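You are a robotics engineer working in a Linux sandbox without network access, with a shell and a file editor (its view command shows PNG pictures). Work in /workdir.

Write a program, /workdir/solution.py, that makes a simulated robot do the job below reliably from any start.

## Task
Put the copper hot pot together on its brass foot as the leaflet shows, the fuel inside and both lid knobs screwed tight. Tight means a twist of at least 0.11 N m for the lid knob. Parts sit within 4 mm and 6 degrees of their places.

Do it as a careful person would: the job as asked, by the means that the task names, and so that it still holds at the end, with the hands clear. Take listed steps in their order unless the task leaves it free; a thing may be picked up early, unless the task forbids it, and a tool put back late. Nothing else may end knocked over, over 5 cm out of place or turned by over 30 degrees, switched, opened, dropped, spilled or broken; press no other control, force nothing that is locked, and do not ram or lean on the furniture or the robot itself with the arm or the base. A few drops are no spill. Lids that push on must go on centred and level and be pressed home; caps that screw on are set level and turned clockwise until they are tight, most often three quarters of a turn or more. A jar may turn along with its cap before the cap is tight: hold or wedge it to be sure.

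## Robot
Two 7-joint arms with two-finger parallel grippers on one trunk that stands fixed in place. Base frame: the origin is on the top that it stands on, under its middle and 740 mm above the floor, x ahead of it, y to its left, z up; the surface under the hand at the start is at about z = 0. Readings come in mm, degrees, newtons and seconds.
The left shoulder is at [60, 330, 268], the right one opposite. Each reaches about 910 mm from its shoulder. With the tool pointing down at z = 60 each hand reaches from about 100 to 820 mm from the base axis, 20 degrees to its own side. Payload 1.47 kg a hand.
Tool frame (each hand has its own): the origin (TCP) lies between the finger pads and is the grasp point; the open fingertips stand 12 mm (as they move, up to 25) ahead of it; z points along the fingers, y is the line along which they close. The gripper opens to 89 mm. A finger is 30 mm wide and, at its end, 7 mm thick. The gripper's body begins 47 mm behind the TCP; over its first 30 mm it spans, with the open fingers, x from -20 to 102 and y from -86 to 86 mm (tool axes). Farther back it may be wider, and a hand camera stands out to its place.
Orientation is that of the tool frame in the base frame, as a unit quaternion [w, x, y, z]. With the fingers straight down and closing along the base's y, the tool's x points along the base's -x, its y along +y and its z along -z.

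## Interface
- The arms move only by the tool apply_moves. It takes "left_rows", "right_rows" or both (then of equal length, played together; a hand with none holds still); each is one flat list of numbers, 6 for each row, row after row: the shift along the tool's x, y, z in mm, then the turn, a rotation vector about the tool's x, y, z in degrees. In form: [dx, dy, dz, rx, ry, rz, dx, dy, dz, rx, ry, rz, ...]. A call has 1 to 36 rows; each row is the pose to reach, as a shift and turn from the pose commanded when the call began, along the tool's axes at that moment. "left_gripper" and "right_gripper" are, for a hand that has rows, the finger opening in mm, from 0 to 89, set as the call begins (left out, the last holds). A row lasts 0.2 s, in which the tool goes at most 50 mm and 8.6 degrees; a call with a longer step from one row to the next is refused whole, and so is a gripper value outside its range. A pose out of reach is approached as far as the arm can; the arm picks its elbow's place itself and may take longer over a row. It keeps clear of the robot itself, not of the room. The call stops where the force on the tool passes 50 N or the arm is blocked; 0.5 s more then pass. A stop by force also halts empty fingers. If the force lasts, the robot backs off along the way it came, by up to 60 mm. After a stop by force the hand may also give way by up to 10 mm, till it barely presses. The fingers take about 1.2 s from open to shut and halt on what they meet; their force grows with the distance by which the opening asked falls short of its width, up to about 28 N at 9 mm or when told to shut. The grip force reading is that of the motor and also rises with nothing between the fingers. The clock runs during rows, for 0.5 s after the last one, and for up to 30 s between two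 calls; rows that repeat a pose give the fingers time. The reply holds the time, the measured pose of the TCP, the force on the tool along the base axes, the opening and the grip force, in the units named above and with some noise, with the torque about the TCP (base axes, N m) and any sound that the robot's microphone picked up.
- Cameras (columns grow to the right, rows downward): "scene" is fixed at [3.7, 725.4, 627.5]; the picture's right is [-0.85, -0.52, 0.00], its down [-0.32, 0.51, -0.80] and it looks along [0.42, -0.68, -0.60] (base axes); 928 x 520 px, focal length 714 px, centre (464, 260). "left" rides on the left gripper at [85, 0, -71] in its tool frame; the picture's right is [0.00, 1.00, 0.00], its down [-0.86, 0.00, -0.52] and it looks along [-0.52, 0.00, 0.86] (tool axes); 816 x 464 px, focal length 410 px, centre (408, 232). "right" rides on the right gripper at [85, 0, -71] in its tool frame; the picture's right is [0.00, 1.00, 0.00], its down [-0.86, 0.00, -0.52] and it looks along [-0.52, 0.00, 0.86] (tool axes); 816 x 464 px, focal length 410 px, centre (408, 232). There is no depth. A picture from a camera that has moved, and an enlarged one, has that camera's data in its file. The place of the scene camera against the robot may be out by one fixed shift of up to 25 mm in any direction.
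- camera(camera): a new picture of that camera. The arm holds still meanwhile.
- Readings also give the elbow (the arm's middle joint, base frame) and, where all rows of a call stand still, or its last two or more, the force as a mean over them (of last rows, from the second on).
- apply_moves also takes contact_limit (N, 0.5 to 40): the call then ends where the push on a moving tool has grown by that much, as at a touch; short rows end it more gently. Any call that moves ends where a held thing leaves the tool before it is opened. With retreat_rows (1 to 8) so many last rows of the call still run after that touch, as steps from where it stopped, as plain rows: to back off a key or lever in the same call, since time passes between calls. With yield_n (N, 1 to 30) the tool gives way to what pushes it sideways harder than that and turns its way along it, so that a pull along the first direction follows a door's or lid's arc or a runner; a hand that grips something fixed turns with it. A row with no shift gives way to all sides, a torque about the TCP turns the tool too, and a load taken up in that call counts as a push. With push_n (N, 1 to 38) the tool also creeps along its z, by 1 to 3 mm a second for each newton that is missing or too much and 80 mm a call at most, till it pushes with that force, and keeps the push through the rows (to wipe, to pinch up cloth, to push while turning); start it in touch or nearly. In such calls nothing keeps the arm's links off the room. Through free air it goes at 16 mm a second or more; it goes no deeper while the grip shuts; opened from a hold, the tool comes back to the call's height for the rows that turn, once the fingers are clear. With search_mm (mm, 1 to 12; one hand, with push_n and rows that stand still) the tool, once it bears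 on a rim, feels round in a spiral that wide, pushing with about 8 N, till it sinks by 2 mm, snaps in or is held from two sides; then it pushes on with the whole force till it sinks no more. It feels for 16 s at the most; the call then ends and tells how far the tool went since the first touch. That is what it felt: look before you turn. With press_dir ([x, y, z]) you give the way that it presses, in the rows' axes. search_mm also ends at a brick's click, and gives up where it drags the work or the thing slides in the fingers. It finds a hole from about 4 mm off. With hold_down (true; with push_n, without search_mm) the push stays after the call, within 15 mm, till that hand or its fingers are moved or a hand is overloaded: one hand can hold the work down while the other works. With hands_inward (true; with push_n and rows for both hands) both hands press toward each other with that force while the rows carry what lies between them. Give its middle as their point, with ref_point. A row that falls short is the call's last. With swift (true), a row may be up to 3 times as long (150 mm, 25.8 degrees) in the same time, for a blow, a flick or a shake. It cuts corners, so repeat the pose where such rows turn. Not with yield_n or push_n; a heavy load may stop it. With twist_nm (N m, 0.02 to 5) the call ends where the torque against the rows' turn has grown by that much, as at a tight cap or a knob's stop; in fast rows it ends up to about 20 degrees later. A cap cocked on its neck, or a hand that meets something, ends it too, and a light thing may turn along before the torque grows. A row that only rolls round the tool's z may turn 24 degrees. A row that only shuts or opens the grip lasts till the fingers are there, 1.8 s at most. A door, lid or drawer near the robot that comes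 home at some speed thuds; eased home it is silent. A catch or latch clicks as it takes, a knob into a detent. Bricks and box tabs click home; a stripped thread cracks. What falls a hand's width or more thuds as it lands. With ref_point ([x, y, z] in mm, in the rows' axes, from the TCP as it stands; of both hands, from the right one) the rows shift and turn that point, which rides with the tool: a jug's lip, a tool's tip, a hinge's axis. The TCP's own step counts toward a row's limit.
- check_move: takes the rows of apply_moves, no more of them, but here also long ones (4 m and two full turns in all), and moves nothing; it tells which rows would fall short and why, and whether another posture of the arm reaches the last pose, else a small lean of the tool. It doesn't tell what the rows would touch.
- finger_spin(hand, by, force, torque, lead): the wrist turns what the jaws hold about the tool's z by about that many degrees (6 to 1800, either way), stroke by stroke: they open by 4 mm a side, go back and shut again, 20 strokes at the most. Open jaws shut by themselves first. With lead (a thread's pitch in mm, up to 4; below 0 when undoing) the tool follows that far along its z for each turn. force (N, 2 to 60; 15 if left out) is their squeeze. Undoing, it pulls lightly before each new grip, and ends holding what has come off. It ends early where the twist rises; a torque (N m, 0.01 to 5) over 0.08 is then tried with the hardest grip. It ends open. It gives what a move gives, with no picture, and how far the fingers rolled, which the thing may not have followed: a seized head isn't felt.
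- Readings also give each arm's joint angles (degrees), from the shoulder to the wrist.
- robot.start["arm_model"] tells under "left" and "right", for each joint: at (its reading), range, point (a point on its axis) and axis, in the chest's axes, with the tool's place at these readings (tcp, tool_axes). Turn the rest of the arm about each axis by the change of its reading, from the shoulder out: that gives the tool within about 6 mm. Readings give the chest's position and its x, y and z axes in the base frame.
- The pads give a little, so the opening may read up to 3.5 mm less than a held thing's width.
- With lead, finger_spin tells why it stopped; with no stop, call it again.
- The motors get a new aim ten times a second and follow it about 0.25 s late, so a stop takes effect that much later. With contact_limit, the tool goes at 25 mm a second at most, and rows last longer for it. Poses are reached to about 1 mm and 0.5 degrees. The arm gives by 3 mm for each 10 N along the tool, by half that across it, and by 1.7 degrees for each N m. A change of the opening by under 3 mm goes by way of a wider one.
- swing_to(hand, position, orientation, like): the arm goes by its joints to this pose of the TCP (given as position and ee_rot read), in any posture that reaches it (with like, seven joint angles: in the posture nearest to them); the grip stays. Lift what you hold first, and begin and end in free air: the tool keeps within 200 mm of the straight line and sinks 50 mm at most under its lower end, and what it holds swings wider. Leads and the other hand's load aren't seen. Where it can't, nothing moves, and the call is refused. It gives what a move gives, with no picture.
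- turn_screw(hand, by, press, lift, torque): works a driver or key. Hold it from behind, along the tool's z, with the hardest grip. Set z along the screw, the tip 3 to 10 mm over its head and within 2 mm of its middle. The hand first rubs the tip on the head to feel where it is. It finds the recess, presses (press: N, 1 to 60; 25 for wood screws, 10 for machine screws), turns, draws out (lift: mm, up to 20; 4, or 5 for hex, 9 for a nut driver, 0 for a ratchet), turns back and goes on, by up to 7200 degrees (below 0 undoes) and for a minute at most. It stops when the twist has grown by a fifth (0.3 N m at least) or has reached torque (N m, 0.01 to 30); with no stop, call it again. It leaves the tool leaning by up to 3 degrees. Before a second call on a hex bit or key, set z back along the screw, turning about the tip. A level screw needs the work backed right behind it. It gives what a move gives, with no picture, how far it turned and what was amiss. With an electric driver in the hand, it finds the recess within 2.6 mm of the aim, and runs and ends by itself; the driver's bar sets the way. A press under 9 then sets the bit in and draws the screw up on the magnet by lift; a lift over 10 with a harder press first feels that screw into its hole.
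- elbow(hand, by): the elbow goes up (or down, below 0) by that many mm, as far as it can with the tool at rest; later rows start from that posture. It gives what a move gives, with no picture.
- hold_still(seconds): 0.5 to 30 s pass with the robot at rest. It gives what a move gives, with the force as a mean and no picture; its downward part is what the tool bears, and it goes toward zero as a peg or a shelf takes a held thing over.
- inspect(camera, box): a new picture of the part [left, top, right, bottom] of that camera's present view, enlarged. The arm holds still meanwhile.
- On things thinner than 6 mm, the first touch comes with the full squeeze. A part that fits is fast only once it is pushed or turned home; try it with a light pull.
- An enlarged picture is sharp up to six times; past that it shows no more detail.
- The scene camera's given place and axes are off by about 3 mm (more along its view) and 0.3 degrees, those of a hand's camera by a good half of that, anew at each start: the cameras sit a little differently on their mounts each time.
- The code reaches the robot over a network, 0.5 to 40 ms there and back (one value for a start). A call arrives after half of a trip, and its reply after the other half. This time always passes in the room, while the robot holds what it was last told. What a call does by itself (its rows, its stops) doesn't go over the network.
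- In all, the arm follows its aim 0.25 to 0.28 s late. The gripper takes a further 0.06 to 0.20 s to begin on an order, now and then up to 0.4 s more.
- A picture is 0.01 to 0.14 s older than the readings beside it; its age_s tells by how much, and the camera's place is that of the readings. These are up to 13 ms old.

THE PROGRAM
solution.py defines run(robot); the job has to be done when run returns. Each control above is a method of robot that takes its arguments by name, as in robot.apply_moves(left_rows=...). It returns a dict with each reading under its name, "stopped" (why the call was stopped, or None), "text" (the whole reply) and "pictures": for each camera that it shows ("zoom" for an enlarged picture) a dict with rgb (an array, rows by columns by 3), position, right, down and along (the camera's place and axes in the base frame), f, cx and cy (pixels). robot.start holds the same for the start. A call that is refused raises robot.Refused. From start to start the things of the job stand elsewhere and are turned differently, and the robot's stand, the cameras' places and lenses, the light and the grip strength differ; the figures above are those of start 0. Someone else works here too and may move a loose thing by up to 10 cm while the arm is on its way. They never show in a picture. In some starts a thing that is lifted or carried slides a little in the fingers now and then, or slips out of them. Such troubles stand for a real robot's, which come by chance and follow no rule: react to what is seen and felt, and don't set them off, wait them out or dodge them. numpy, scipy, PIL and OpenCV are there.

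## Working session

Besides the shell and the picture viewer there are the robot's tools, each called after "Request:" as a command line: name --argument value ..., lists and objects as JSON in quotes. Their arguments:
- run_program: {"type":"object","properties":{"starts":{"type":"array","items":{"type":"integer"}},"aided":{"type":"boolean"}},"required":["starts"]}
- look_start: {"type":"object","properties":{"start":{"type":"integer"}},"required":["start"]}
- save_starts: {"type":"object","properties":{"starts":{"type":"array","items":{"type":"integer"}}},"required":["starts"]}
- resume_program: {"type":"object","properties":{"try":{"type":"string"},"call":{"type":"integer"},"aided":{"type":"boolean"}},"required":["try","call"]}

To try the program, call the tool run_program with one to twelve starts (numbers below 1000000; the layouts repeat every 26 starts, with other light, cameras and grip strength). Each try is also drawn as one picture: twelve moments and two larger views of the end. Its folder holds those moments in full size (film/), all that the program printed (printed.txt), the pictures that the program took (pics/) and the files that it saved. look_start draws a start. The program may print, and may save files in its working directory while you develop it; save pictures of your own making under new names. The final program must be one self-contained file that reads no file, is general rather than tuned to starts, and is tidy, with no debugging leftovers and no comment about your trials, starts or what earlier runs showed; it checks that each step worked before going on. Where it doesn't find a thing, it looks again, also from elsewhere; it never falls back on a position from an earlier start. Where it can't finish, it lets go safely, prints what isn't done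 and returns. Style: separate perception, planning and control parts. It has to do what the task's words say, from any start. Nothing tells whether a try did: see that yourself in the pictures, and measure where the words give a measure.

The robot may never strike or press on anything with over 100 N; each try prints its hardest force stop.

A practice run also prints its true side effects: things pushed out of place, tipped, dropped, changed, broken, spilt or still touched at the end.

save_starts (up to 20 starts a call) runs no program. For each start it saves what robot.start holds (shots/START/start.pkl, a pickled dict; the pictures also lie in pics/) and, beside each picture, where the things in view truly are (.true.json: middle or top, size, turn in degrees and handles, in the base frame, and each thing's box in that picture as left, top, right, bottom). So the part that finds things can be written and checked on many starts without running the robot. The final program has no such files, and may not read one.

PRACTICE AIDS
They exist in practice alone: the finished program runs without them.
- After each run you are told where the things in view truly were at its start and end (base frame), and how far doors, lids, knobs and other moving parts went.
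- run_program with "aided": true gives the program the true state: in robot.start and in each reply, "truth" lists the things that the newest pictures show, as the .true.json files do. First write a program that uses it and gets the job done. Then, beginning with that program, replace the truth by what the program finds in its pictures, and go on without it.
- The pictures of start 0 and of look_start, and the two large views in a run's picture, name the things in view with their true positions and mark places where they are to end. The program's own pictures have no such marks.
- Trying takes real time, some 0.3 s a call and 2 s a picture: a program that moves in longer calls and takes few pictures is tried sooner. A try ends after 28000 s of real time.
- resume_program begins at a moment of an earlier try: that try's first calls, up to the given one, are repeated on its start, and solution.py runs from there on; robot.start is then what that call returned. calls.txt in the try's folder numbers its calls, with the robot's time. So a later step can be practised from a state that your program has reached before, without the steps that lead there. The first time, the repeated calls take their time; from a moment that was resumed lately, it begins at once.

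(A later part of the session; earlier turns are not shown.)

Request:
run_program --starts '[6006,6007,6008,6009,6010,6011,6012,6013,6014,6015,6016,6017]'

```text
start 6006: the program ran to its end; ended at 600 s after 492 calls; force stops 0; side effects: none; picture: runs/046_start6006/film.png
truly, at the start (base frame, mm): brass foot middle [190.0, 57.0, 7.0], turned -102.0 degrees; fuel cup middle [440.0, 10.0, 11.0], turned -129.0 degrees; fuel tablet middle [453.0, 141.0, 9.0], turned 174.0 degrees; vented stand middle [453.0, 333.0, 29.0], turned 91.0 degrees; copper bowl middle [288.0, 282.0, 38.0], turned -179.0 degrees; copper chimney middle [347.0, 126.0, 35.0], turned 37.0 degrees; ring lid middle [278.0, -136.0, 16.0], turned -88.0 degrees; brass damper middle [413.0, -218.0, 16.0], turned -106.0 degrees; lid knob middle [399.0, -69.0, 13.0], turned 67.0 degrees; lid knob middle [352.0, 50.0, 13.0], turned -157.0 degrees; copper pot leaflet middle [632.0, 48.0, 133.0], turned -89.0 degrees; slotted divider middle [346.0, -386.0, 37.0], turned 0.0 degrees; bitter melon ring middle [375.0, 508.0, 13.0], turned 141.0 degrees; bitter melon ring middle [303.0, 508.0, 13.0], turned 124.0 degrees; slotted divider middle [346.0, -422.0, 37.0], turned 0.0 degrees; bitter melon ring middle [229.0, 508.0, 13.0], turned 107.0 degrees
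truly, at the end (base frame, mm): brass foot middle [190.0, 57.0, 7.0], turned -102.0 degrees; copper bowl middle [191.0, 56.0, 94.0], turned -167.0 degrees; copper chimney middle [192.0, 56.0, 153.0], turned 5.0 degrees; ring lid middle [191.0, 56.0, 122.0], turned -167.0 degrees; brass damper middle [191.0, 56.0, 196.0], turned -106.0 degrees; lid knob middle [255.0, 71.0, 128.0], turned -162.0 degrees; lid knob middle [128.0, 42.0, 128.0], turned 64.0 degrees; pierced corn round middle [229.0, 582.0, 17.0], turned 107.0 degrees; pierced corn round middle [157.0, 582.0, 17.0], turned 90.0 degrees; pierced corn round middle [303.0, 582.0, 17.0], turned 124.0 degrees; pierced lotus slice middle [208.0, 695.0, 12.0], turned 141.0 degrees; fish cake tube middle [131.0, 695.0, 17.0], turned 141.0 degrees; bitter melon ring middle [229.0, 508.0, 13.0], turned 107.0 degrees; slotted divider middle [346.0, -492.0, 37.0], turned 0.0 degrees; square pot middle [346.0, -675.0, 32.0], turned -90.0 degrees; food tray middle [266.0, 545.0, 6.0], turned -90.0 degrees
Setback: stopped in row 3 (right hand): the held thing left the tool.
The fuel cup is fitted.
The fuel tablet is fitted.
The vented stand is fitted.
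The copper bowl is fitted.
The copper chimney is fitted.
The ring lid is fitted.
The knob is tight at 0.17 N m.
The lid knob is fitted.
The knob is tight at 0.19 N m.
The lid knob is fitted.
The brass damper is fitted.
The hot pot is together.

start 6007: the program ran to its end; ended at 594 s after 491 calls; force stops 0; side effects: none; picture: runs/046_start6007/film.png
truly, at the start (base frame, mm): brass foot middle [269.0, 268.0, 7.0], turned -97.0 degrees; fuel cup middle [231.0, 438.0, 11.0], turned -178.0 degrees; fuel tablet middle [416.0, 515.0, 9.0], turned 31.0 degrees; vented stand middle [372.0, 628.0, 29.0], turned 83.0 degrees; copper bowl middle [172.0, 602.0, 38.0], turned -24.0 degrees; copper chimney middle [358.0, 418.0, 35.0], turned 81.0 degrees; ring lid middle [201.0, 57.0, 16.0], turned 26.0 degrees; brass damper middle [412.0, 94.0, 16.0], turned -31.0 degrees; lid knob middle [473.0, 421.0, 13.0], turned 127.0 degrees; lid knob middle [559.0, 83.0, 13.0], turned -118.0 degrees; slotted divider middle [346.0, -86.0, 37.0], turned 0.0 degrees; slotted divider middle [346.0, -121.0, 37.0], turned 0.0 degrees; copper pot leaflet middle [634.0, 375.0, 133.0], turned -91.0 degrees; slotted divider middle [346.0, -156.0, 37.0], turned 0.0 degrees; divider rack middle [346.0, -139.0, 14.0], turned -90.0 degrees; slotted divider middle [346.0, -191.0, 37.0], turned 0.0 degrees
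truly, at the end (base frame, mm): brass foot middle [269.0, 268.0, 7.0], turned -97.0 degrees; fuel cup middle [270.0, 268.0, 17.0], turned 138.0 degrees; vented stand middle [270.0, 268.0, 35.0], turned 97.0 degrees; copper bowl middle [271.0, 267.0, 94.0], turned -106.0 degrees; copper chimney middle [271.0, 267.0, 153.0], turned 49.0 degrees; ring lid middle [270.0, 266.0, 122.0], turned 74.0 degrees; brass damper middle [270.0, 268.0, 196.0], turned -16.0 degrees; lid knob middle [252.0, 204.0, 128.0], turned -72.0 degrees; lid knob middle [288.0, 329.0, 128.0], turned 43.0 degrees; bitter melon ring middle [375.0, 808.0, 13.0], turned 141.0 degrees; food tray middle [266.0, 845.0, 6.0], turned -90.0 degrees; square pot middle [346.0, -375.0, 32.0], turned -90.0 degrees
The fuel cup is fitted.
The fuel tablet is fitted.
The vented stand is fitted.
The copper bowl is fitted.
The copper chimney is fitted.
The ring lid is fitted.
The knob is tight at 0.21 N m.
The lid knob is fitted.
The knob is tight at 0.19 N m.
The lid knob is fitted.
The brass damper is fitted.
The hot pot is together.

start 6008: the program ran to its end; ended at 555 s after 452 calls; force stops 0; side effects: none; picture: runs/046_start6008/film.png
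truly, at the start (base frame, mm): brass foot middle [222.0, 370.0, 7.0], turned -99.0 degrees; fuel cup middle [406.0, 488.0, 11.0], turned 89.0 degrees; fuel tablet middle [396.0, 355.0, 9.0], turned -126.0 degrees; vented stand middle [403.0, 587.0, 29.0], turned 81.0 degrees; copper bowl middle [221.0, 584.0, 38.0], turned -155.0 degrees; copper chimney middle [422.0, 273.0, 35.0], turned 111.0 degrees; ring lid middle [180.0, 165.0, 16.0], turned 90.0 degrees; brass damper middle [307.0, 122.0, 16.0], turned -167.0 degrees; lid knob middle [370.0, 24.0, 13.0], turned 65.0 degrees; lid knob middle [310.0, 214.0, 13.0], turned 13.0 degrees; slotted divider middle [296.0, -86.0, 37.0], turned 0.0 degrees; copper pot leaflet middle [577.0, 363.0, 133.0], turned -91.0 degrees; slotted divider middle [296.0, -122.0, 37.0], turned 0.0 degrees; slotted divider middle [296.0, -156.0, 37.0], turned 0.0 degrees; slotted divider middle [296.0, -192.0, 37.0], turned 0.0 degrees; nine-cell pot leaflet middle [580.0, -345.0, 133.0], turned -90.0 degrees
truly, at the end (base frame, mm): brass foot middle [223.0, 370.0, 7.0], turned -99.0 degrees; vented stand middle [223.0, 371.0, 35.0], turned 62.0 degrees; copper bowl middle [222.0, 370.0, 94.0], turned 104.0 degrees; copper chimney middle [222.0, 370.0, 153.0], turned 141.0 degrees; ring lid middle [222.0, 370.0, 122.0], turned 102.0 degrees; brass damper middle [223.0, 370.0, 196.0], turned -123.0 degrees; lid knob middle [236.0, 307.0, 128.0], turned 105.0 degrees; lid knob middle [208.0, 434.0, 128.0], turned -111.0 degrees; bitter melon ring middle [253.0, 808.0, 13.0], turned 124.0 degrees; bitter melon ring middle [179.0, 808.0, 13.0], turned 107.0 degrees; bitter melon ring middle [325.0, 808.0, 13.0], turned 141.0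 degrees; bitter melon ring middle [107.0, 808.0, 13.0], turned 90.0 degrees; food tray middle [216.0, 845.0, 6.0], turned -90.0 degrees; square pot middle [296.0, -375.0, 32.0], turned -90.0 degrees; pierced corn round middle [253.0, 882.0, 17.0], turned 124.0 degrees; pierced corn round middle [179.0, 882.0, 17.0], turned 107.0 degrees
The fuel cup is fitted.
The fuel tablet is fitted.
The vented stand is fitted.
The copper bowl is fitted.
The copper chimney is fitted.
The ring lid is fitted.
The knob is tight at 0.20 N m.
The lid knob is fitted.
The knob is tight at 0.19 N m.
The lid knob is fitted.
The brass damper is fitted.
The hot pot is together.

start 6009: the program ran to its end; ended at 907 s after 724 calls; force stops 0; side effects: none; picture: runs/046_start6009/film.png
truly, at the start (base frame, mm): brass foot middle [221.0, 383.0, 7.0], turned -93.0 degrees; fuel cup middle [379.0, 562.0, 11.0], turned 75.0 degrees; fuel tablet middle [253.0, 549.0, 9.0], turned -2.0 degrees; vented stand middle [408.0, 670.0, 29.0], turned 82.0 degrees; copper bowl middle [101.0, 591.0, 38.0], turned 121.0 degrees; copper chimney middle [340.0, 235.0, 35.0], turned -25.0 degrees; ring lid middle [201.0, 90.0, 16.0], turned -180.0 degrees; brass damper middle [441.0, 216.0, 16.0], turned -79.0 degrees; lid knob middle [376.0, 435.0, 13.0], turned -94.0 degrees; lid knob middle [358.0, 115.0, 13.0], turned -82.0 degrees; slotted divider middle [296.0, -36.0, 37.0], turned 0.0 degrees; slotted divider middle [296.0, -71.0, 37.0], turned 0.0 degrees; slotted divider middle [296.0, -106.0, 37.0], turned 0.0 degrees; slotted divider middle [296.0, -141.0, 37.0], turned 0.0 degrees; divider rack middle [296.0, -89.0, 14.0], turned -90.0 degrees; bitter melon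 ring middle [106.0, 858.0, 13.0], turned 90.0 degrees
truly, at the end (base frame, mm): brass foot middle [221.0, 383.0, 7.0], turned -93.0 degrees; vented stand middle [221.0, 383.0, 35.0], turned -157.0 degrees; copper bowl middle [220.0, 383.0, 94.0], turned 110.0 degrees; copper chimney middle [219.0, 382.0, 153.0], turned 9.0 degrees; ring lid middle [219.0, 382.0, 122.0], turned -71.0 degrees; brass damper middle [220.0, 382.0, 196.0], turned -34.0 degrees; lid knob middle [240.0, 321.0, 128.0], turned 145.0 degrees; lid knob middle [198.0, 444.0, 128.0], turned -33.0 degrees; square pot middle [296.0, -325.0, 32.0], turned -90.0 degrees
The fuel cup stopped 5.8 mm over its seat.
The fuel cup stopped 3.8 mm over its seat.
The fuel cup is fitted.
The fuel tablet is fitted.
The vented stand stopped 2.7 mm over its seat.
The vented stand is fitted.
The copper bowl is fitted.
The copper chimney is fitted.
Setback: stopped in row 13 (left hand): the held thing left the tool.
The ring lid stopped 4.5 mm over its seat.
Setback: the ring lid has slipped out of the fingers.
Moving the ring lid to a free place; it is tilted by 0 degrees.
The ring lid is fitted.
Setback: stopped in row 12 (left hand): the held thing left the tool.
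Moving the lid knob to a free place; it is tilted by 62 degrees.
The lid knob is not where it was.
Moving the lid knob to a free place; it is tilted by 90 degrees.
The knob is tight at 0.17 N m.
The lid knob is fitted.
The knob is tight at 0.21 N m.
The lid knob is fitted.
The brass damper is fitted.
The hot pot is together.

start 6010: the program ran to its end; ended at 630 s after 510 calls; force stops 0; side effects: none; picture: runs/046_start6010/film.png
truly, at the start (base frame, mm): brass foot middle [222.0, 51.0, 7.0], turned 161.0 degrees; fuel cup middle [387.0, 238.0, 11.0], turned 6.0 degrees; fuel tablet middle [488.0, -118.0, 9.0], turned 90.0 degrees; vented stand middle [461.0, 337.0, 29.0], turned 89.0 degrees; copper bowl middle [226.0, 259.0, 38.0], turned 14.0 degrees; copper chimney middle [385.0, 103.0, 35.0], turned -5.0 degrees; ring lid middle [327.0, -240.0, 16.0], turned -59.0 degrees; brass damper middle [370.0, -13.0, 16.0], turned -4.0 degrees; lid knob middle [551.0, -204.0, 13.0], turned -3.0 degrees; lid knob middle [435.0, 34.0, 13.0], turned -34.0 degrees; slotted divider middle [346.0, -386.0, 37.0], turned 0.0 degrees; slotted divider middle [346.0, -421.0, 37.0], turned 0.0 degrees; slotted divider middle [346.0, -456.0, 37.0], turned 0.0 degrees; divider rack middle [346.0, -439.0, 14.0], turned -90.0 degrees; slotted divider middle [346.0, -491.0, 37.0], turned 0.0 degrees; copper pot leaflet middle [629.0, 84.0, 133.0], turned -88.0 degrees
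truly, at the end (base frame, mm): brass foot middle [222.0, 51.0, 7.0], turned 161.0 degrees; vented stand middle [223.0, 50.0, 35.0], turned 20.0 degrees; copper bowl middle [224.0, 50.0, 94.0], turned 43.0 degrees; copper chimney middle [223.0, 50.0, 153.0], turned -38.0 degrees; ring lid middle [224.0, 50.0, 122.0], turned -137.0 degrees; brass damper middle [223.0, 49.0, 196.0], turned -16.0 degrees; lid knob middle [271.0, 95.0, 128.0], turned 116.0 degrees; lid knob middle [177.0, 6.0, 128.0], turned -83.0 degrees; pierced corn round middle [229.0, 582.0, 17.0], turned 107.0 degrees; pierced corn round middle [156.0, 582.0, 17.0], turned 90.0 degrees; pierced corn round middle [302.0, 582.0, 17.0], turned 124.0 degrees; pierced lotus slice middle [208.0, 695.0, 12.0], turned 141.0 degrees; fish cake tube middle [131.0, 695.0, 17.0], turned 141.0 degrees; bitter melon ring middle [229.0, 508.0, 13.0], turned 107.0 degrees; food tray middle [266.0, 545.0, 6.0], turned -90.0 degrees; slotted divider middle [346.0, -491.0, 37.0], turned 0.0 degrees
The fuel cup is fitted.
The fuel tablet is fitted.
Setback: stopped in row 8 (left hand): the held thing left the tool.
The vented stand is fitted.
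The copper bowl is fitted.
The copper chimney is fitted.
The ring lid is fitted.
The knob is tight at 0.20 N m.
The lid knob is fitted.
The knob is tight at 0.19 N m.
The lid knob is fitted.
The brass damper is fitted.
The hot pot is together.

start 6011: the program ran to its end; ended at 618 s after 501 calls; force stops 0; side effects: none; picture: runs/046_start6011/film.png
truly, at the start (base frame, mm): brass foot middle [277.0, 83.0, 7.0], turned -68.0 degrees; fuel cup middle [424.0, 227.0, 11.0], turned 103.0 degrees; fuel tablet middle [466.0, 154.0, 9.0], turned -178.0 degrees; vented stand middle [454.0, 322.0, 29.0], turned 87.0 degrees; copper bowl middle [245.0, 308.0, 38.0], turned 32.0 degrees; copper chimney middle [436.0, -27.0, 35.0], turned 44.0 degrees; ring lid middle [288.0, -118.0, 16.0], turned -86.0 degrees; brass damper middle [427.0, -152.0, 16.0], turned -71.0 degrees; lid knob middle [494.0, -135.0, 13.0], turned -95.0 degrees; lid knob middle [455.0, -291.0, 13.0], turned 43.0 degrees; copper pot leaflet middle [634.0, 83.0, 133.0], turned -88.0 degrees; bitter melon ring middle [375.0, 508.0, 13.0], turned 141.0 degrees; bitter melon ring middle [302.0, 508.0, 13.0], turned 124.0 degrees; slotted divider middle [346.0, -386.0, 37.0], turned 0.0 degrees; pierced corn round middle [375.0, 582.0, 17.0], turned 141.0 degrees; food tray middle [266.0, 545.0, 6.0], turned -90.0 degrees
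truly, at the end (base frame, mm): brass foot middle [277.0, 84.0, 7.0], turned -68.0 degrees; fuel cup middle [277.0, 84.0, 17.0], turned 73.0 degrees; fuel tablet middle [277.0, 83.0, 19.0], turned 168.0 degrees; vented stand middle [278.0, 83.0, 35.0], turned 40.0 degrees; copper bowl middle [276.0, 83.0, 94.0], turned -31.0 degrees; copper chimney middle [276.0, 83.0, 153.0], turned 43.0 degrees; ring lid middle [277.0, 83.0, 122.0], turned -30.0 degrees; brass damper middle [276.0, 84.0, 196.0], turned -41.0 degrees; lid knob middle [220.0, 116.0, 128.0], turned 131.0 degrees; lid knob middle [333.0, 51.0, 128.0], turned 29.0 degrees; pierced corn round middle [229.0, 582.0, 17.0], turned 107.0 degrees; pierced corn round middle [156.0, 582.0, 17.0], turned 90.0 degrees; pierced corn round middle [302.0, 582.0, 17.0], turned 124.0 degrees; pierced lotus slice middle [208.0, 695.0, 12.0], turned 141.0 degrees; bitter melon ring middle [229.0, 508.0, 13.0], turned 107.0 degrees; fish cake tube middle [131.0, 695.0, 17.0], turned 141.0 degrees
The fuel cup is fitted.
Setback: the fuel tablet is no longer under the hand.
The fuel tablet is not where it was.
The fuel tablet is fitted.
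The vented stand stopped 4.7 mm over its seat.
The vented stand is fitted.
The copper bowl is fitted.
The copper chimney is fitted.
The ring lid is fitted.
The knob is tight at 0.17 N m.
The lid knob is fitted.
The knob is tight at 0.17 N m.
The lid knob is fitted.
The brass damper is fitted.
The hot pot is together.

start 6012: the program ran to its end; ended at 652 s after 521 calls; force stops 0; side effects: none; picture: runs/046_start6012/film.png
truly, at the start (base frame, mm): brass foot middle [234.0, 46.0, 7.0], turned 76.0 degrees; fuel cup middle [468.0, 159.0, 11.0], turned 68.0 degrees; fuel tablet middle [422.0, 84.0, 9.0], turned 87.0 degrees; vented stand middle [442.0, 308.0, 29.0], turned -77.0 degrees; copper bowl middle [237.0, 261.0, 38.0], turned 166.0 degrees; copper chimney middle [559.0, -226.0, 35.0], turned -97.0 degrees; ring lid middle [271.0, -211.0, 16.0], turned 97.0 degrees; brass damper middle [430.0, -69.0, 16.0], turned 176.0 degrees; lid knob middle [418.0, -1.0, 13.0], turned -82.0 degrees; lid knob middle [347.0, -90.0, 13.0], turned -169.0 degrees; copper pot leaflet middle [630.0, 70.0, 133.0], turned -90.0 degrees; bitter melon ring middle [375.0, 508.0, 13.0], turned 141.0 degrees; slotted divider middle [346.0, -386.0, 37.0], turned 0.0 degrees; bitter melon ring middle [302.0, 508.0, 13.0], turned 124.0 degrees; slotted divider middle [346.0, -421.0, 37.0], turned 0.0 degrees; bitter melon ring middle [229.0, 508.0, 13.0], turned 107.0 degrees
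truly, at the end (base frame, mm): brass foot middle [234.0, 46.0, 7.0], turned 76.0 degrees; copper bowl middle [235.0, 44.0, 94.0], turned -154.0 degrees; copper chimney middle [235.0, 44.0, 153.0], turned -41.0 degrees; ring lid middle [235.0, 45.0, 122.0], turned -153.0 degrees; brass damper middle [234.0, 45.0, 196.0], turned 161.0 degrees; lid knob middle [293.0, 74.0, 128.0], turned -148.0 degrees; lid knob middle [177.0, 15.0, 128.0], turned 77.0 degrees; pierced corn round middle [229.0, 582.0, 17.0], turned 107.0 degrees; pierced corn round middle [156.0, 582.0, 17.0], turned 90.0 degrees; pierced corn round middle [302.0, 582.0, 17.0], turned 124.0 degrees; pierced lotus slice middle [208.0, 695.0, 12.0], turned 141.0 degrees; bitter melon ring middle [229.0, 508.0, 13.0], turned 107.0 degrees; fish cake tube middle [131.0, 695.0, 17.0], turned 141.0 degrees; food tray middle [266.0, 545.0, 6.0], turned -90.0 degrees; square pot middle [346.0, -675.0, 32.0], turned -90.0 degrees; slotted divider middle [346.0, -491.0, 37.0], turned 0.0 degrees
The fuel cup is fitted.
Setback: stopped in row 7 (left hand): the held thing left the tool.
The fuel tablet is fitted.
The vented stand stopped 6.2 mm over its seat.
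The vented stand stopped 2.6 mm over its seat.
The vented stand is fitted.
The copper bowl is fitted.
The copper chimney is fitted.
The ring lid is fitted.
The knob is tight at 0.17 N m.
The lid knob is fitted.
The knob is tight at 0.21 N m.
The lid knob is fitted.
The brass damper is fitted.
The hot pot is together.

start 6013: the program ran to its end; ended at 624 s after 508 calls; force stops 0; side effects: none; picture: runs/046_start6013/film.png
truly, at the start (base frame, mm): brass foot middle [298.0, 70.0, 7.0], turned -90.0 degrees; fuel cup middle [464.0, 164.0, 11.0], turned -126.0 degrees; fuel tablet middle [445.0, 85.0, 9.0], turned 79.0 degrees; vented stand middle [446.0, 288.0, 29.0], turned 77.0 degrees; copper bowl middle [243.0, 268.0, 38.0], turned -24.0 degrees; copper chimney middle [368.0, -93.0, 35.0], turned -29.0 degrees; ring lid middle [188.0, -128.0, 16.0], turned -12.0 degrees; brass damper middle [479.0, -26.0, 16.0], turned -70.0 degrees; lid knob middle [524.0, -196.0, 13.0], turned -146.0 degrees; lid knob middle [400.0, -199.0, 13.0], turned 146.0 degrees; copper pot leaflet middle [635.0, 114.0, 133.0], turned -89.0 degrees; slotted divider middle [346.0, -386.0, 37.0], turned 0.0 degrees; bitter melon ring middle [375.0, 508.0, 13.0], turned 141.0 degrees; bitter melon ring middle [302.0, 508.0, 13.0], turned 124.0 degrees; slotted divider middle [346.0, -421.0, 37.0], turned 0.0 degrees; bitter melon ring middle [229.0, 508.0, 13.0], turned 107.0 degrees
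truly, at the end (base frame, mm): brass foot middle [298.0, 70.0, 7.0], turned -90.0 degrees; fuel cup middle [297.0, 69.0, 17.0], turned -156.0 degrees; fuel tablet middle [297.0, 69.0, 19.0], turned 61.0 degrees; vented stand middle [298.0, 69.0, 35.0], turned 31.0 degrees; copper bowl middle [297.0, 69.0, 94.0], turned -34.0 degrees; copper chimney middle [297.0, 70.0, 153.0], turned -32.0 degrees; ring lid middle [296.0, 70.0, 122.0], turned -33.0 degrees; brass damper middle [296.0, 70.0, 196.0], turned -55.0 degrees; lid knob middle [350.0, 34.0, 128.0], turned 164.0 degrees; lid knob middle [242.0, 105.0, 128.0], turned 33.0 degrees; pierced corn round middle [229.0, 582.0, 17.0], turned 107.0 degrees; pierced corn round middle [156.0, 582.0, 17.0], turned 90.0 degrees; pierced corn round middle [302.0, 582.0, 17.0], turned 124.0 degrees; pierced lotus slice middle [208.0, 695.0, 12.0], turned 141.0 degrees; bitter melon ring middle [229.0, 508.0, 13.0], turned 107.0 degrees; fish cake tube middle [131.0, 695.0, 17.0], turned 141.0 degrees
The fuel cup is fitted.
The fuel tablet is fitted.
The vented stand is fitted.
The copper bowl is not where it was.
The copper bowl is fitted.
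The copper chimney is fitted.
The ring lid is fitted.
The knob is tight at 0.20 N m.
The lid knob is fitted.
The knob is tight at 0.18 N m.
The lid knob is fitted.
The brass damper is fitted.
The hot pot is together.

start 6014: the program ran to its end; ended at 832 s after 669 calls; force stops 0; side effects: none; picture: runs/046_start6014/film.png
truly, at the start (base frame, mm): brass foot middle [265.0, 66.0, 7.0], turned -96.0 degrees; fuel cup middle [451.0, 179.0, 11.0], turned -111.0 degrees; fuel tablet middle [478.0, 71.0, 9.0], turned 83.0 degrees; vented stand middle [451.0, 287.0, 29.0], turned 104.0 degrees; copper bowl middle [272.0, 293.0, 38.0], turned -3.0 degrees; copper chimney middle [404.0, 101.0, 35.0], turned 90.0 degrees; ring lid middle [249.0, -245.0, 16.0], turned 73.0 degrees; brass damper middle [393.0, -30.0, 16.0], turned -179.0 degrees; lid knob middle [274.0, -94.0, 13.0], turned 54.0 degrees; lid knob middle [434.0, -302.0, 13.0], turned 166.0 degrees; copper pot leaflet middle [633.0, 52.0, 133.0], turned -91.0 degrees; slotted divider middle [346.0, -386.0, 37.0], turned 0.0 degrees; slotted divider middle [346.0, -421.0, 37.0], turned 0.0 degrees; slotted divider middle [346.0, -456.0, 37.0], turned 0.0 degrees; bitter melon ring middle [375.0, 508.0, 13.0], turned 141.0 degrees; divider rack middle [346.0, -439.0, 14.0], turned -90.0 degrees
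truly, at the end (base frame, mm): brass foot middle [265.0, 65.0, 7.0], turned -96.0 degrees; vented stand middle [265.0, 65.0, 35.0], turned 67.0 degrees; copper bowl middle [265.0, 63.0, 94.0], turned 43.0 degrees; copper chimney middle [264.0, 63.0, 153.0], turned 109.0 degrees; ring lid middle [265.0, 64.0, 122.0], turned 43.0 degrees; brass damper middle [264.0, 63.0, 196.0], turned -179.0 degrees; lid knob middle [217.0, 20.0, 128.0], turned -83.0 degrees; lid knob middle [312.0, 108.0, 128.0], turned -76.0 degrees; pierced corn round middle [229.0, 582.0, 17.0], turned 107.0 degrees; pierced corn round middle [156.0, 582.0, 17.0], turned 90.0 degrees; pierced corn round middle [302.0, 582.0, 17.0], turned 124.0 degrees; pierced lotus slice middle [208.0, 695.0, 12.0], turned 141.0 degrees; bitter melon ring middle [229.0, 508.0, 13.0], turned 107.0 degrees; fish cake tube middle [131.0, 695.0, 17.0], turned 141.0 degrees; food tray middle [266.0, 545.0, 6.0], turned -90.0 degrees; bitter melon ring middle [156.0, 508.0, 13.0], turned 90.0 degrees
The fuel cup is fitted.
The fuel tablet is fitted.
Setback: stopped in row 9 (left hand): the held thing left the tool.
The vented stand is fitted.
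The copper bowl is not where it was.
The copper bowl is fitted.
Setback: stopped in row 7 (left hand): the held thing left the tool.
Moving the copper chimney to a free place; it is tilted by 94 degrees.
Moving the copper chimney to a free place; it is tilted by 94 degrees.
Setback: stopped in row 4 (right hand): the held thing left the tool.
Moving the copper chimney to a free place; it is tilted by 94 degrees.
The copper chimney is fitted.
The ring lid is fitted.
The knob is tight at 0.20 N m.
The lid knob is fitted.
Setback: stopped in row 7 (left hand): the held thing left the tool.
The knob is tight at 0.19 N m.
The lid knob is fitted.
The brass damper is fitted.
The hot pot is together.

start 6015: the program ran to its end; ended at 598 s after 506 calls; force stops 0; side effects: none; picture: runs/046_start6015/film.png
truly, at the start (base frame, mm): brass foot middle [338.0, 256.0, 7.0], turned -92.0 degrees; fuel cup middle [482.0, 309.0, 11.0], turned 99.0 degrees; fuel tablet middle [353.0, 392.0, 9.0], turned -92.0 degrees; vented stand middle [403.0, 503.0, 29.0], turned 106.0 degrees; copper bowl middle [207.0, 546.0, 38.0], turned 160.0 degrees; copper chimney middle [238.0, 125.0, 35.0], turned -173.0 degrees; ring lid middle [330.0, -34.0, 16.0], turned -9.0 degrees; brass damper middle [313.0, 118.0, 16.0], turned 7.0 degrees; lid knob middle [456.0, -35.0, 13.0], turned -118.0 degrees; lid knob middle [390.0, 108.0, 13.0], turned -119.0 degrees; copper pot leaflet middle [634.0, 278.0, 133.0], turned -91.0 degrees; bitter melon ring middle [375.0, 708.0, 13.0], turned 141.0 degrees; slotted divider middle [346.0, -186.0, 37.0], turned 0.0 degrees; bitter melon ring middle [302.0, 708.0, 13.0], turned 124.0 degrees; slotted divider middle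 [346.0, -221.0, 37.0], turned 0.0 degrees; pierced corn round middle [375.0, 782.0, 17.0], turned 141.0 degrees
truly, at the end (base frame, mm): brass foot middle [338.0, 256.0, 7.0], turned -92.0 degrees; fuel cup middle [339.0, 256.0, 17.0], turned 98.0 degrees; vented stand middle [338.0, 257.0, 35.0], turned 58.0 degrees; copper bowl middle [339.0, 257.0, 94.0], turned 71.0 degrees; copper chimney middle [339.0, 257.0, 153.0], turned -146.0 degrees; ring lid middle [338.0, 258.0, 122.0], turned 70.0 degrees; brass damper middle [339.0, 257.0, 196.0], turned 37.0 degrees; lid knob middle [360.0, 319.0, 128.0], turned 83.0 degrees; lid knob middle [316.0, 197.0, 128.0], turned 131.0 degrees; bitter melon ring middle [229.0, 708.0, 13.0], turned 107.0 degrees; bitter melon ring middle [156.0, 708.0, 13.0], turned 90.0 degrees; bitter melon ring middle [302.0, 708.0, 13.0], turned 124.0 degrees; food tray middle [266.0, 745.0, 6.0], turned -90.0 degrees; square pot middle [346.0, -475.0, 32.0], turned -90.0 degrees; bitter melon ring middle [375.0, 708.0, 13.0], turned 141.0 degrees; pierced corn round middle [302.0, 782.0, 17.0], turned 124.0 degrees
The fuel cup is fitted.
The fuel tablet is fitted.
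The vented stand is fitted.
The copper bowl is fitted.
The copper chimney is fitted.
Setback: stopped in row 7 (left hand): the held thing left the tool.
The ring lid is fitted.
The knob is tight at 0.19 N m.
The lid knob is fitted.
The knob is tight at 0.18 N m.
The lid knob is fitted.
The brass damper is fitted.
The hot pot is together.

start 6016: the program ran to its end; ended at 582 s after 460 calls; force stops 0; side effects: none; picture: runs/046_start6016/film.png
truly, at the start (base frame, mm): brass foot middle [140.0, -4.0, 7.0], turned -96.0 degrees; fuel cup middle [447.0, 176.0, 11.0], turned 82.0 degrees; fuel tablet middle [439.0, 89.0, 9.0], turned -61.0 degrees; vented stand middle [451.0, 323.0, 29.0], turned -10.0 degrees; copper bowl middle [262.0, 218.0, 38.0], turned 47.0 degrees; copper chimney middle [416.0, 6.0, 35.0], turned -141.0 degrees; ring lid middle [238.0, -210.0, 16.0], turned 82.0 degrees; brass damper middle [516.0, -292.0, 16.0], turned 61.0 degrees; lid knob middle [391.0, -233.0, 13.0], turned -152.0 degrees; lid knob middle [453.0, -111.0, 13.0], turned -170.0 degrees; copper pot leaflet middle [630.0, 70.0, 133.0], turned -90.0 degrees; slotted divider middle [346.0, -386.0, 37.0], turned 0.0 degrees; slotted divider middle [346.0, -421.0, 37.0], turned 0.0 degrees; bitter melon ring middle [375.0, 508.0, 13.0], turned 141.0 degrees; slotted divider middle [346.0, -456.0, 37.0], turned 0.0 degrees; divider rack middle [346.0, -439.0, 14.0], turned -90.0 degrees
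truly, at the end (base frame, mm): brass foot middle [140.0, -4.0, 7.0], turned -96.0 degrees; fuel cup middle [139.0, -4.0, 17.0], turned 22.0 degrees; fuel tablet middle [141.0, -5.0, 19.0], turned -104.0 degrees; vented stand middle [140.0, -5.0, 35.0], turned -86.0 degrees; copper bowl middle [139.0, -6.0, 94.0], turned -78.0 degrees; copper chimney middle [139.0, -5.0, 153.0], turned -173.0 degrees; ring lid middle [140.0, -6.0, 122.0], turned 102.0 degrees; brass damper middle [139.0, -4.0, 196.0], turned 136.0 degrees; lid knob middle [153.0, -69.0, 128.0], turned 178.0 degrees; lid knob middle [126.0, 58.0, 128.0], turned -85.0 degrees; pierced corn round middle [229.0, 582.0, 17.0], turned 107.0 degrees; pierced corn round middle [156.0, 582.0, 17.0], turned 90.0 degrees; pierced corn round middle [302.0, 582.0, 17.0], turned 124.0 degrees; pierced lotus slice middle [208.0, 695.0, 12.0], turned 141.0 degrees; bitter melon ring middle [229.0, 508.0, 13.0], turned 107.0 degrees; fish cake tube middle [131.0, 695.0, 17.0], turned 141.0 degrees
The fuel cup is fitted.
The fuel tablet is fitted.
The vented stand is fitted.
The copper bowl is fitted.
The copper chimney is fitted.
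The ring lid is fitted.
The knob is tight at 0.17 N m.
The lid knob is fitted.
The knob is tight at 0.20 N m.
The lid knob is fitted.
The brass damper is fitted.
The hot pot is together.

start 6017: the program ran to its end; ended at 574 s after 461 calls; force stops 0; side effects: none; picture: runs/046_start6017/film.png
truly, at the start (base frame, mm): brass foot middle [284.0, 268.0, 7.0], turned -97.0 degrees; fuel cup middle [441.0, 371.0, 11.0], turned 91.0 degrees; fuel tablet middle [421.0, 238.0, 9.0], turned -127.0 degrees; vented stand middle [421.0, 515.0, 29.0], turned 106.0 degrees; copper bowl middle [221.0, 490.0, 38.0], turned -125.0 degrees; copper chimney middle [424.0, 34.0, 35.0], turned 178.0 degrees; ring lid middle [262.0, 41.0, 16.0], turned 170.0 degrees; brass damper middle [454.0, 138.0, 16.0], turned -157.0 degrees; lid knob middle [444.0, -60.0, 13.0], turned 159.0 degrees; lid knob middle [532.0, 25.0, 13.0], turned -15.0 degrees; slotted divider middle [346.0, -186.0, 37.0], turned 0.0 degrees; slotted divider middle [346.0, -222.0, 37.0], turned 0.0 degrees; copper pot leaflet middle [630.0, 270.0, 133.0], turned -90.0 degrees; bitter melon ring middle [375.0, 708.0, 13.0], turned 141.0 degrees; bitter melon ring middle [303.0, 708.0, 13.0], turned 124.0 degrees; slotted divider middle [346.0, -256.0, 37.0], turned 0.0 degrees
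truly, at the end (base frame, mm): brass foot middle [284.0, 268.0, 7.0], turned -97.0 degrees; fuel cup middle [284.0, 267.0, 17.0], turned 76.0 degrees; vented stand middle [283.0, 268.0, 35.0], turned 62.0 degrees; copper bowl middle [283.0, 267.0, 94.0], turned -107.0 degrees; copper chimney middle [284.0, 267.0, 153.0], turned -155.0 degrees; ring lid middle [282.0, 267.0, 122.0], turned -109.0 degrees; brass damper middle [285.0, 267.0, 196.0], turned -142.0 degrees; lid knob middle [304.0, 328.0, 128.0], turned -120.0 degrees; lid knob middle [261.0, 206.0, 128.0], turned 27.0 degrees; bitter melon ring middle [229.0, 708.0, 13.0], turned 107.0 degrees; bitter melon ring middle [157.0, 708.0, 13.0], turned 90.0 degrees; bitter melon ring middle [303.0, 708.0, 13.0], turned 124.0 degrees; food tray middle [266.0, 745.0, 6.0], turned -90.0 degrees; square pot middle [346.0, -475.0, 32.0], turned -90.0 degrees; bitter melon ring middle [375.0, 708.0, 13.0], turned 141.0 degrees; pierced corn round middle [303.0, 782.0, 17.0], turned 124.0 degrees
The fuel cup is fitted.
The fuel tablet is fitted.
The vented stand is fitted.
The copper bowl is fitted.
The copper chimney is fitted.
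The ring lid is fitted.
The knob is tight at 0.31 N m.
The lid knob is fitted.
The knob is tight at 0.18 N m.
The lid knob is fitted.
The brass damper is fitted.
The hot pot is together.
```

View /workdir/runs/046_start6012/film.png

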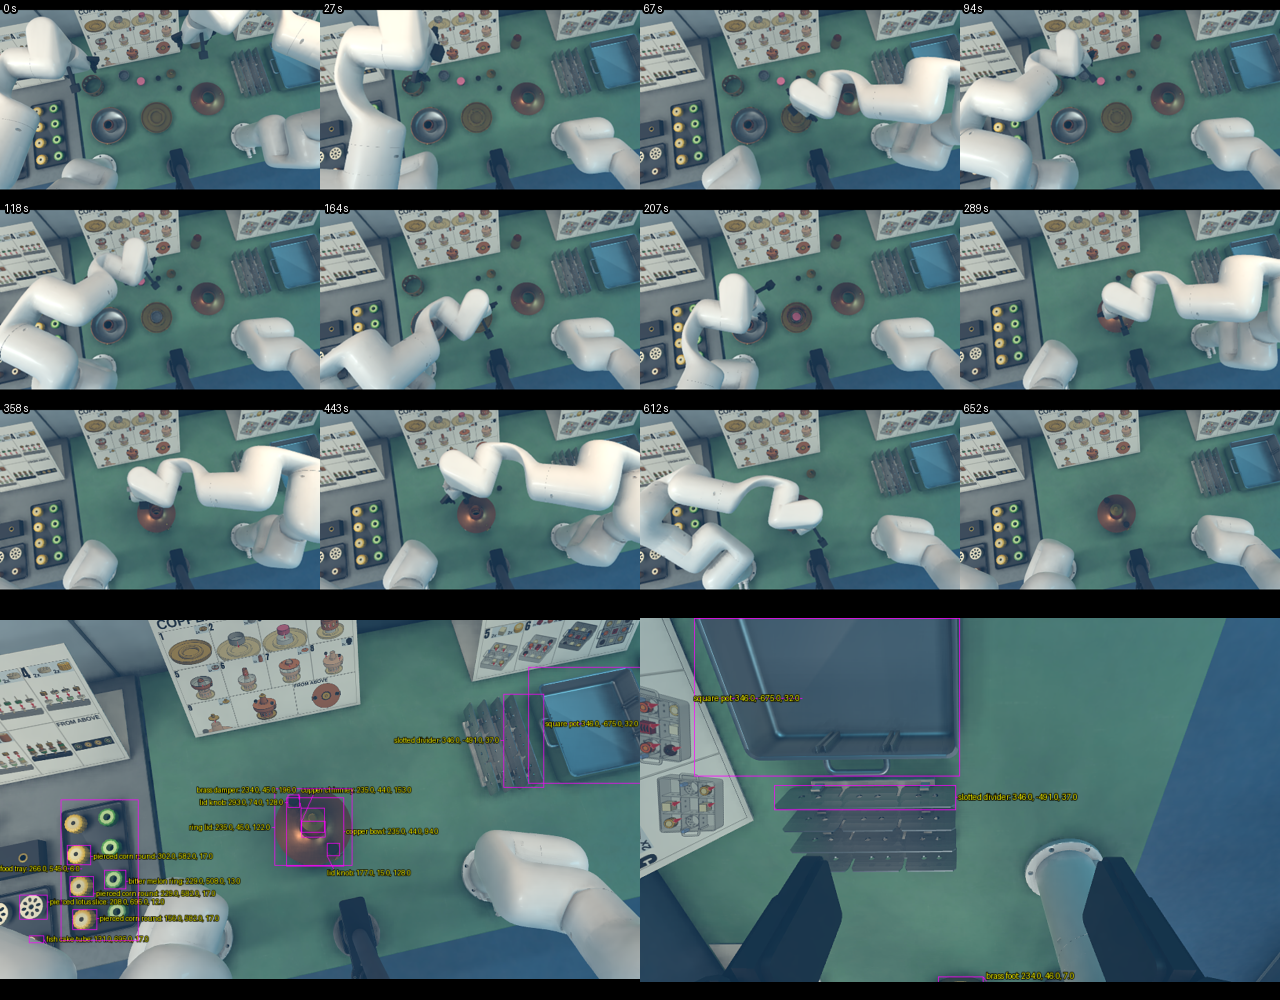

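```bash
cd /workdir; md5sum solution.py
```

```text
1ce0d8dde85a5b356bb7174b7a238de4  solution.py
```

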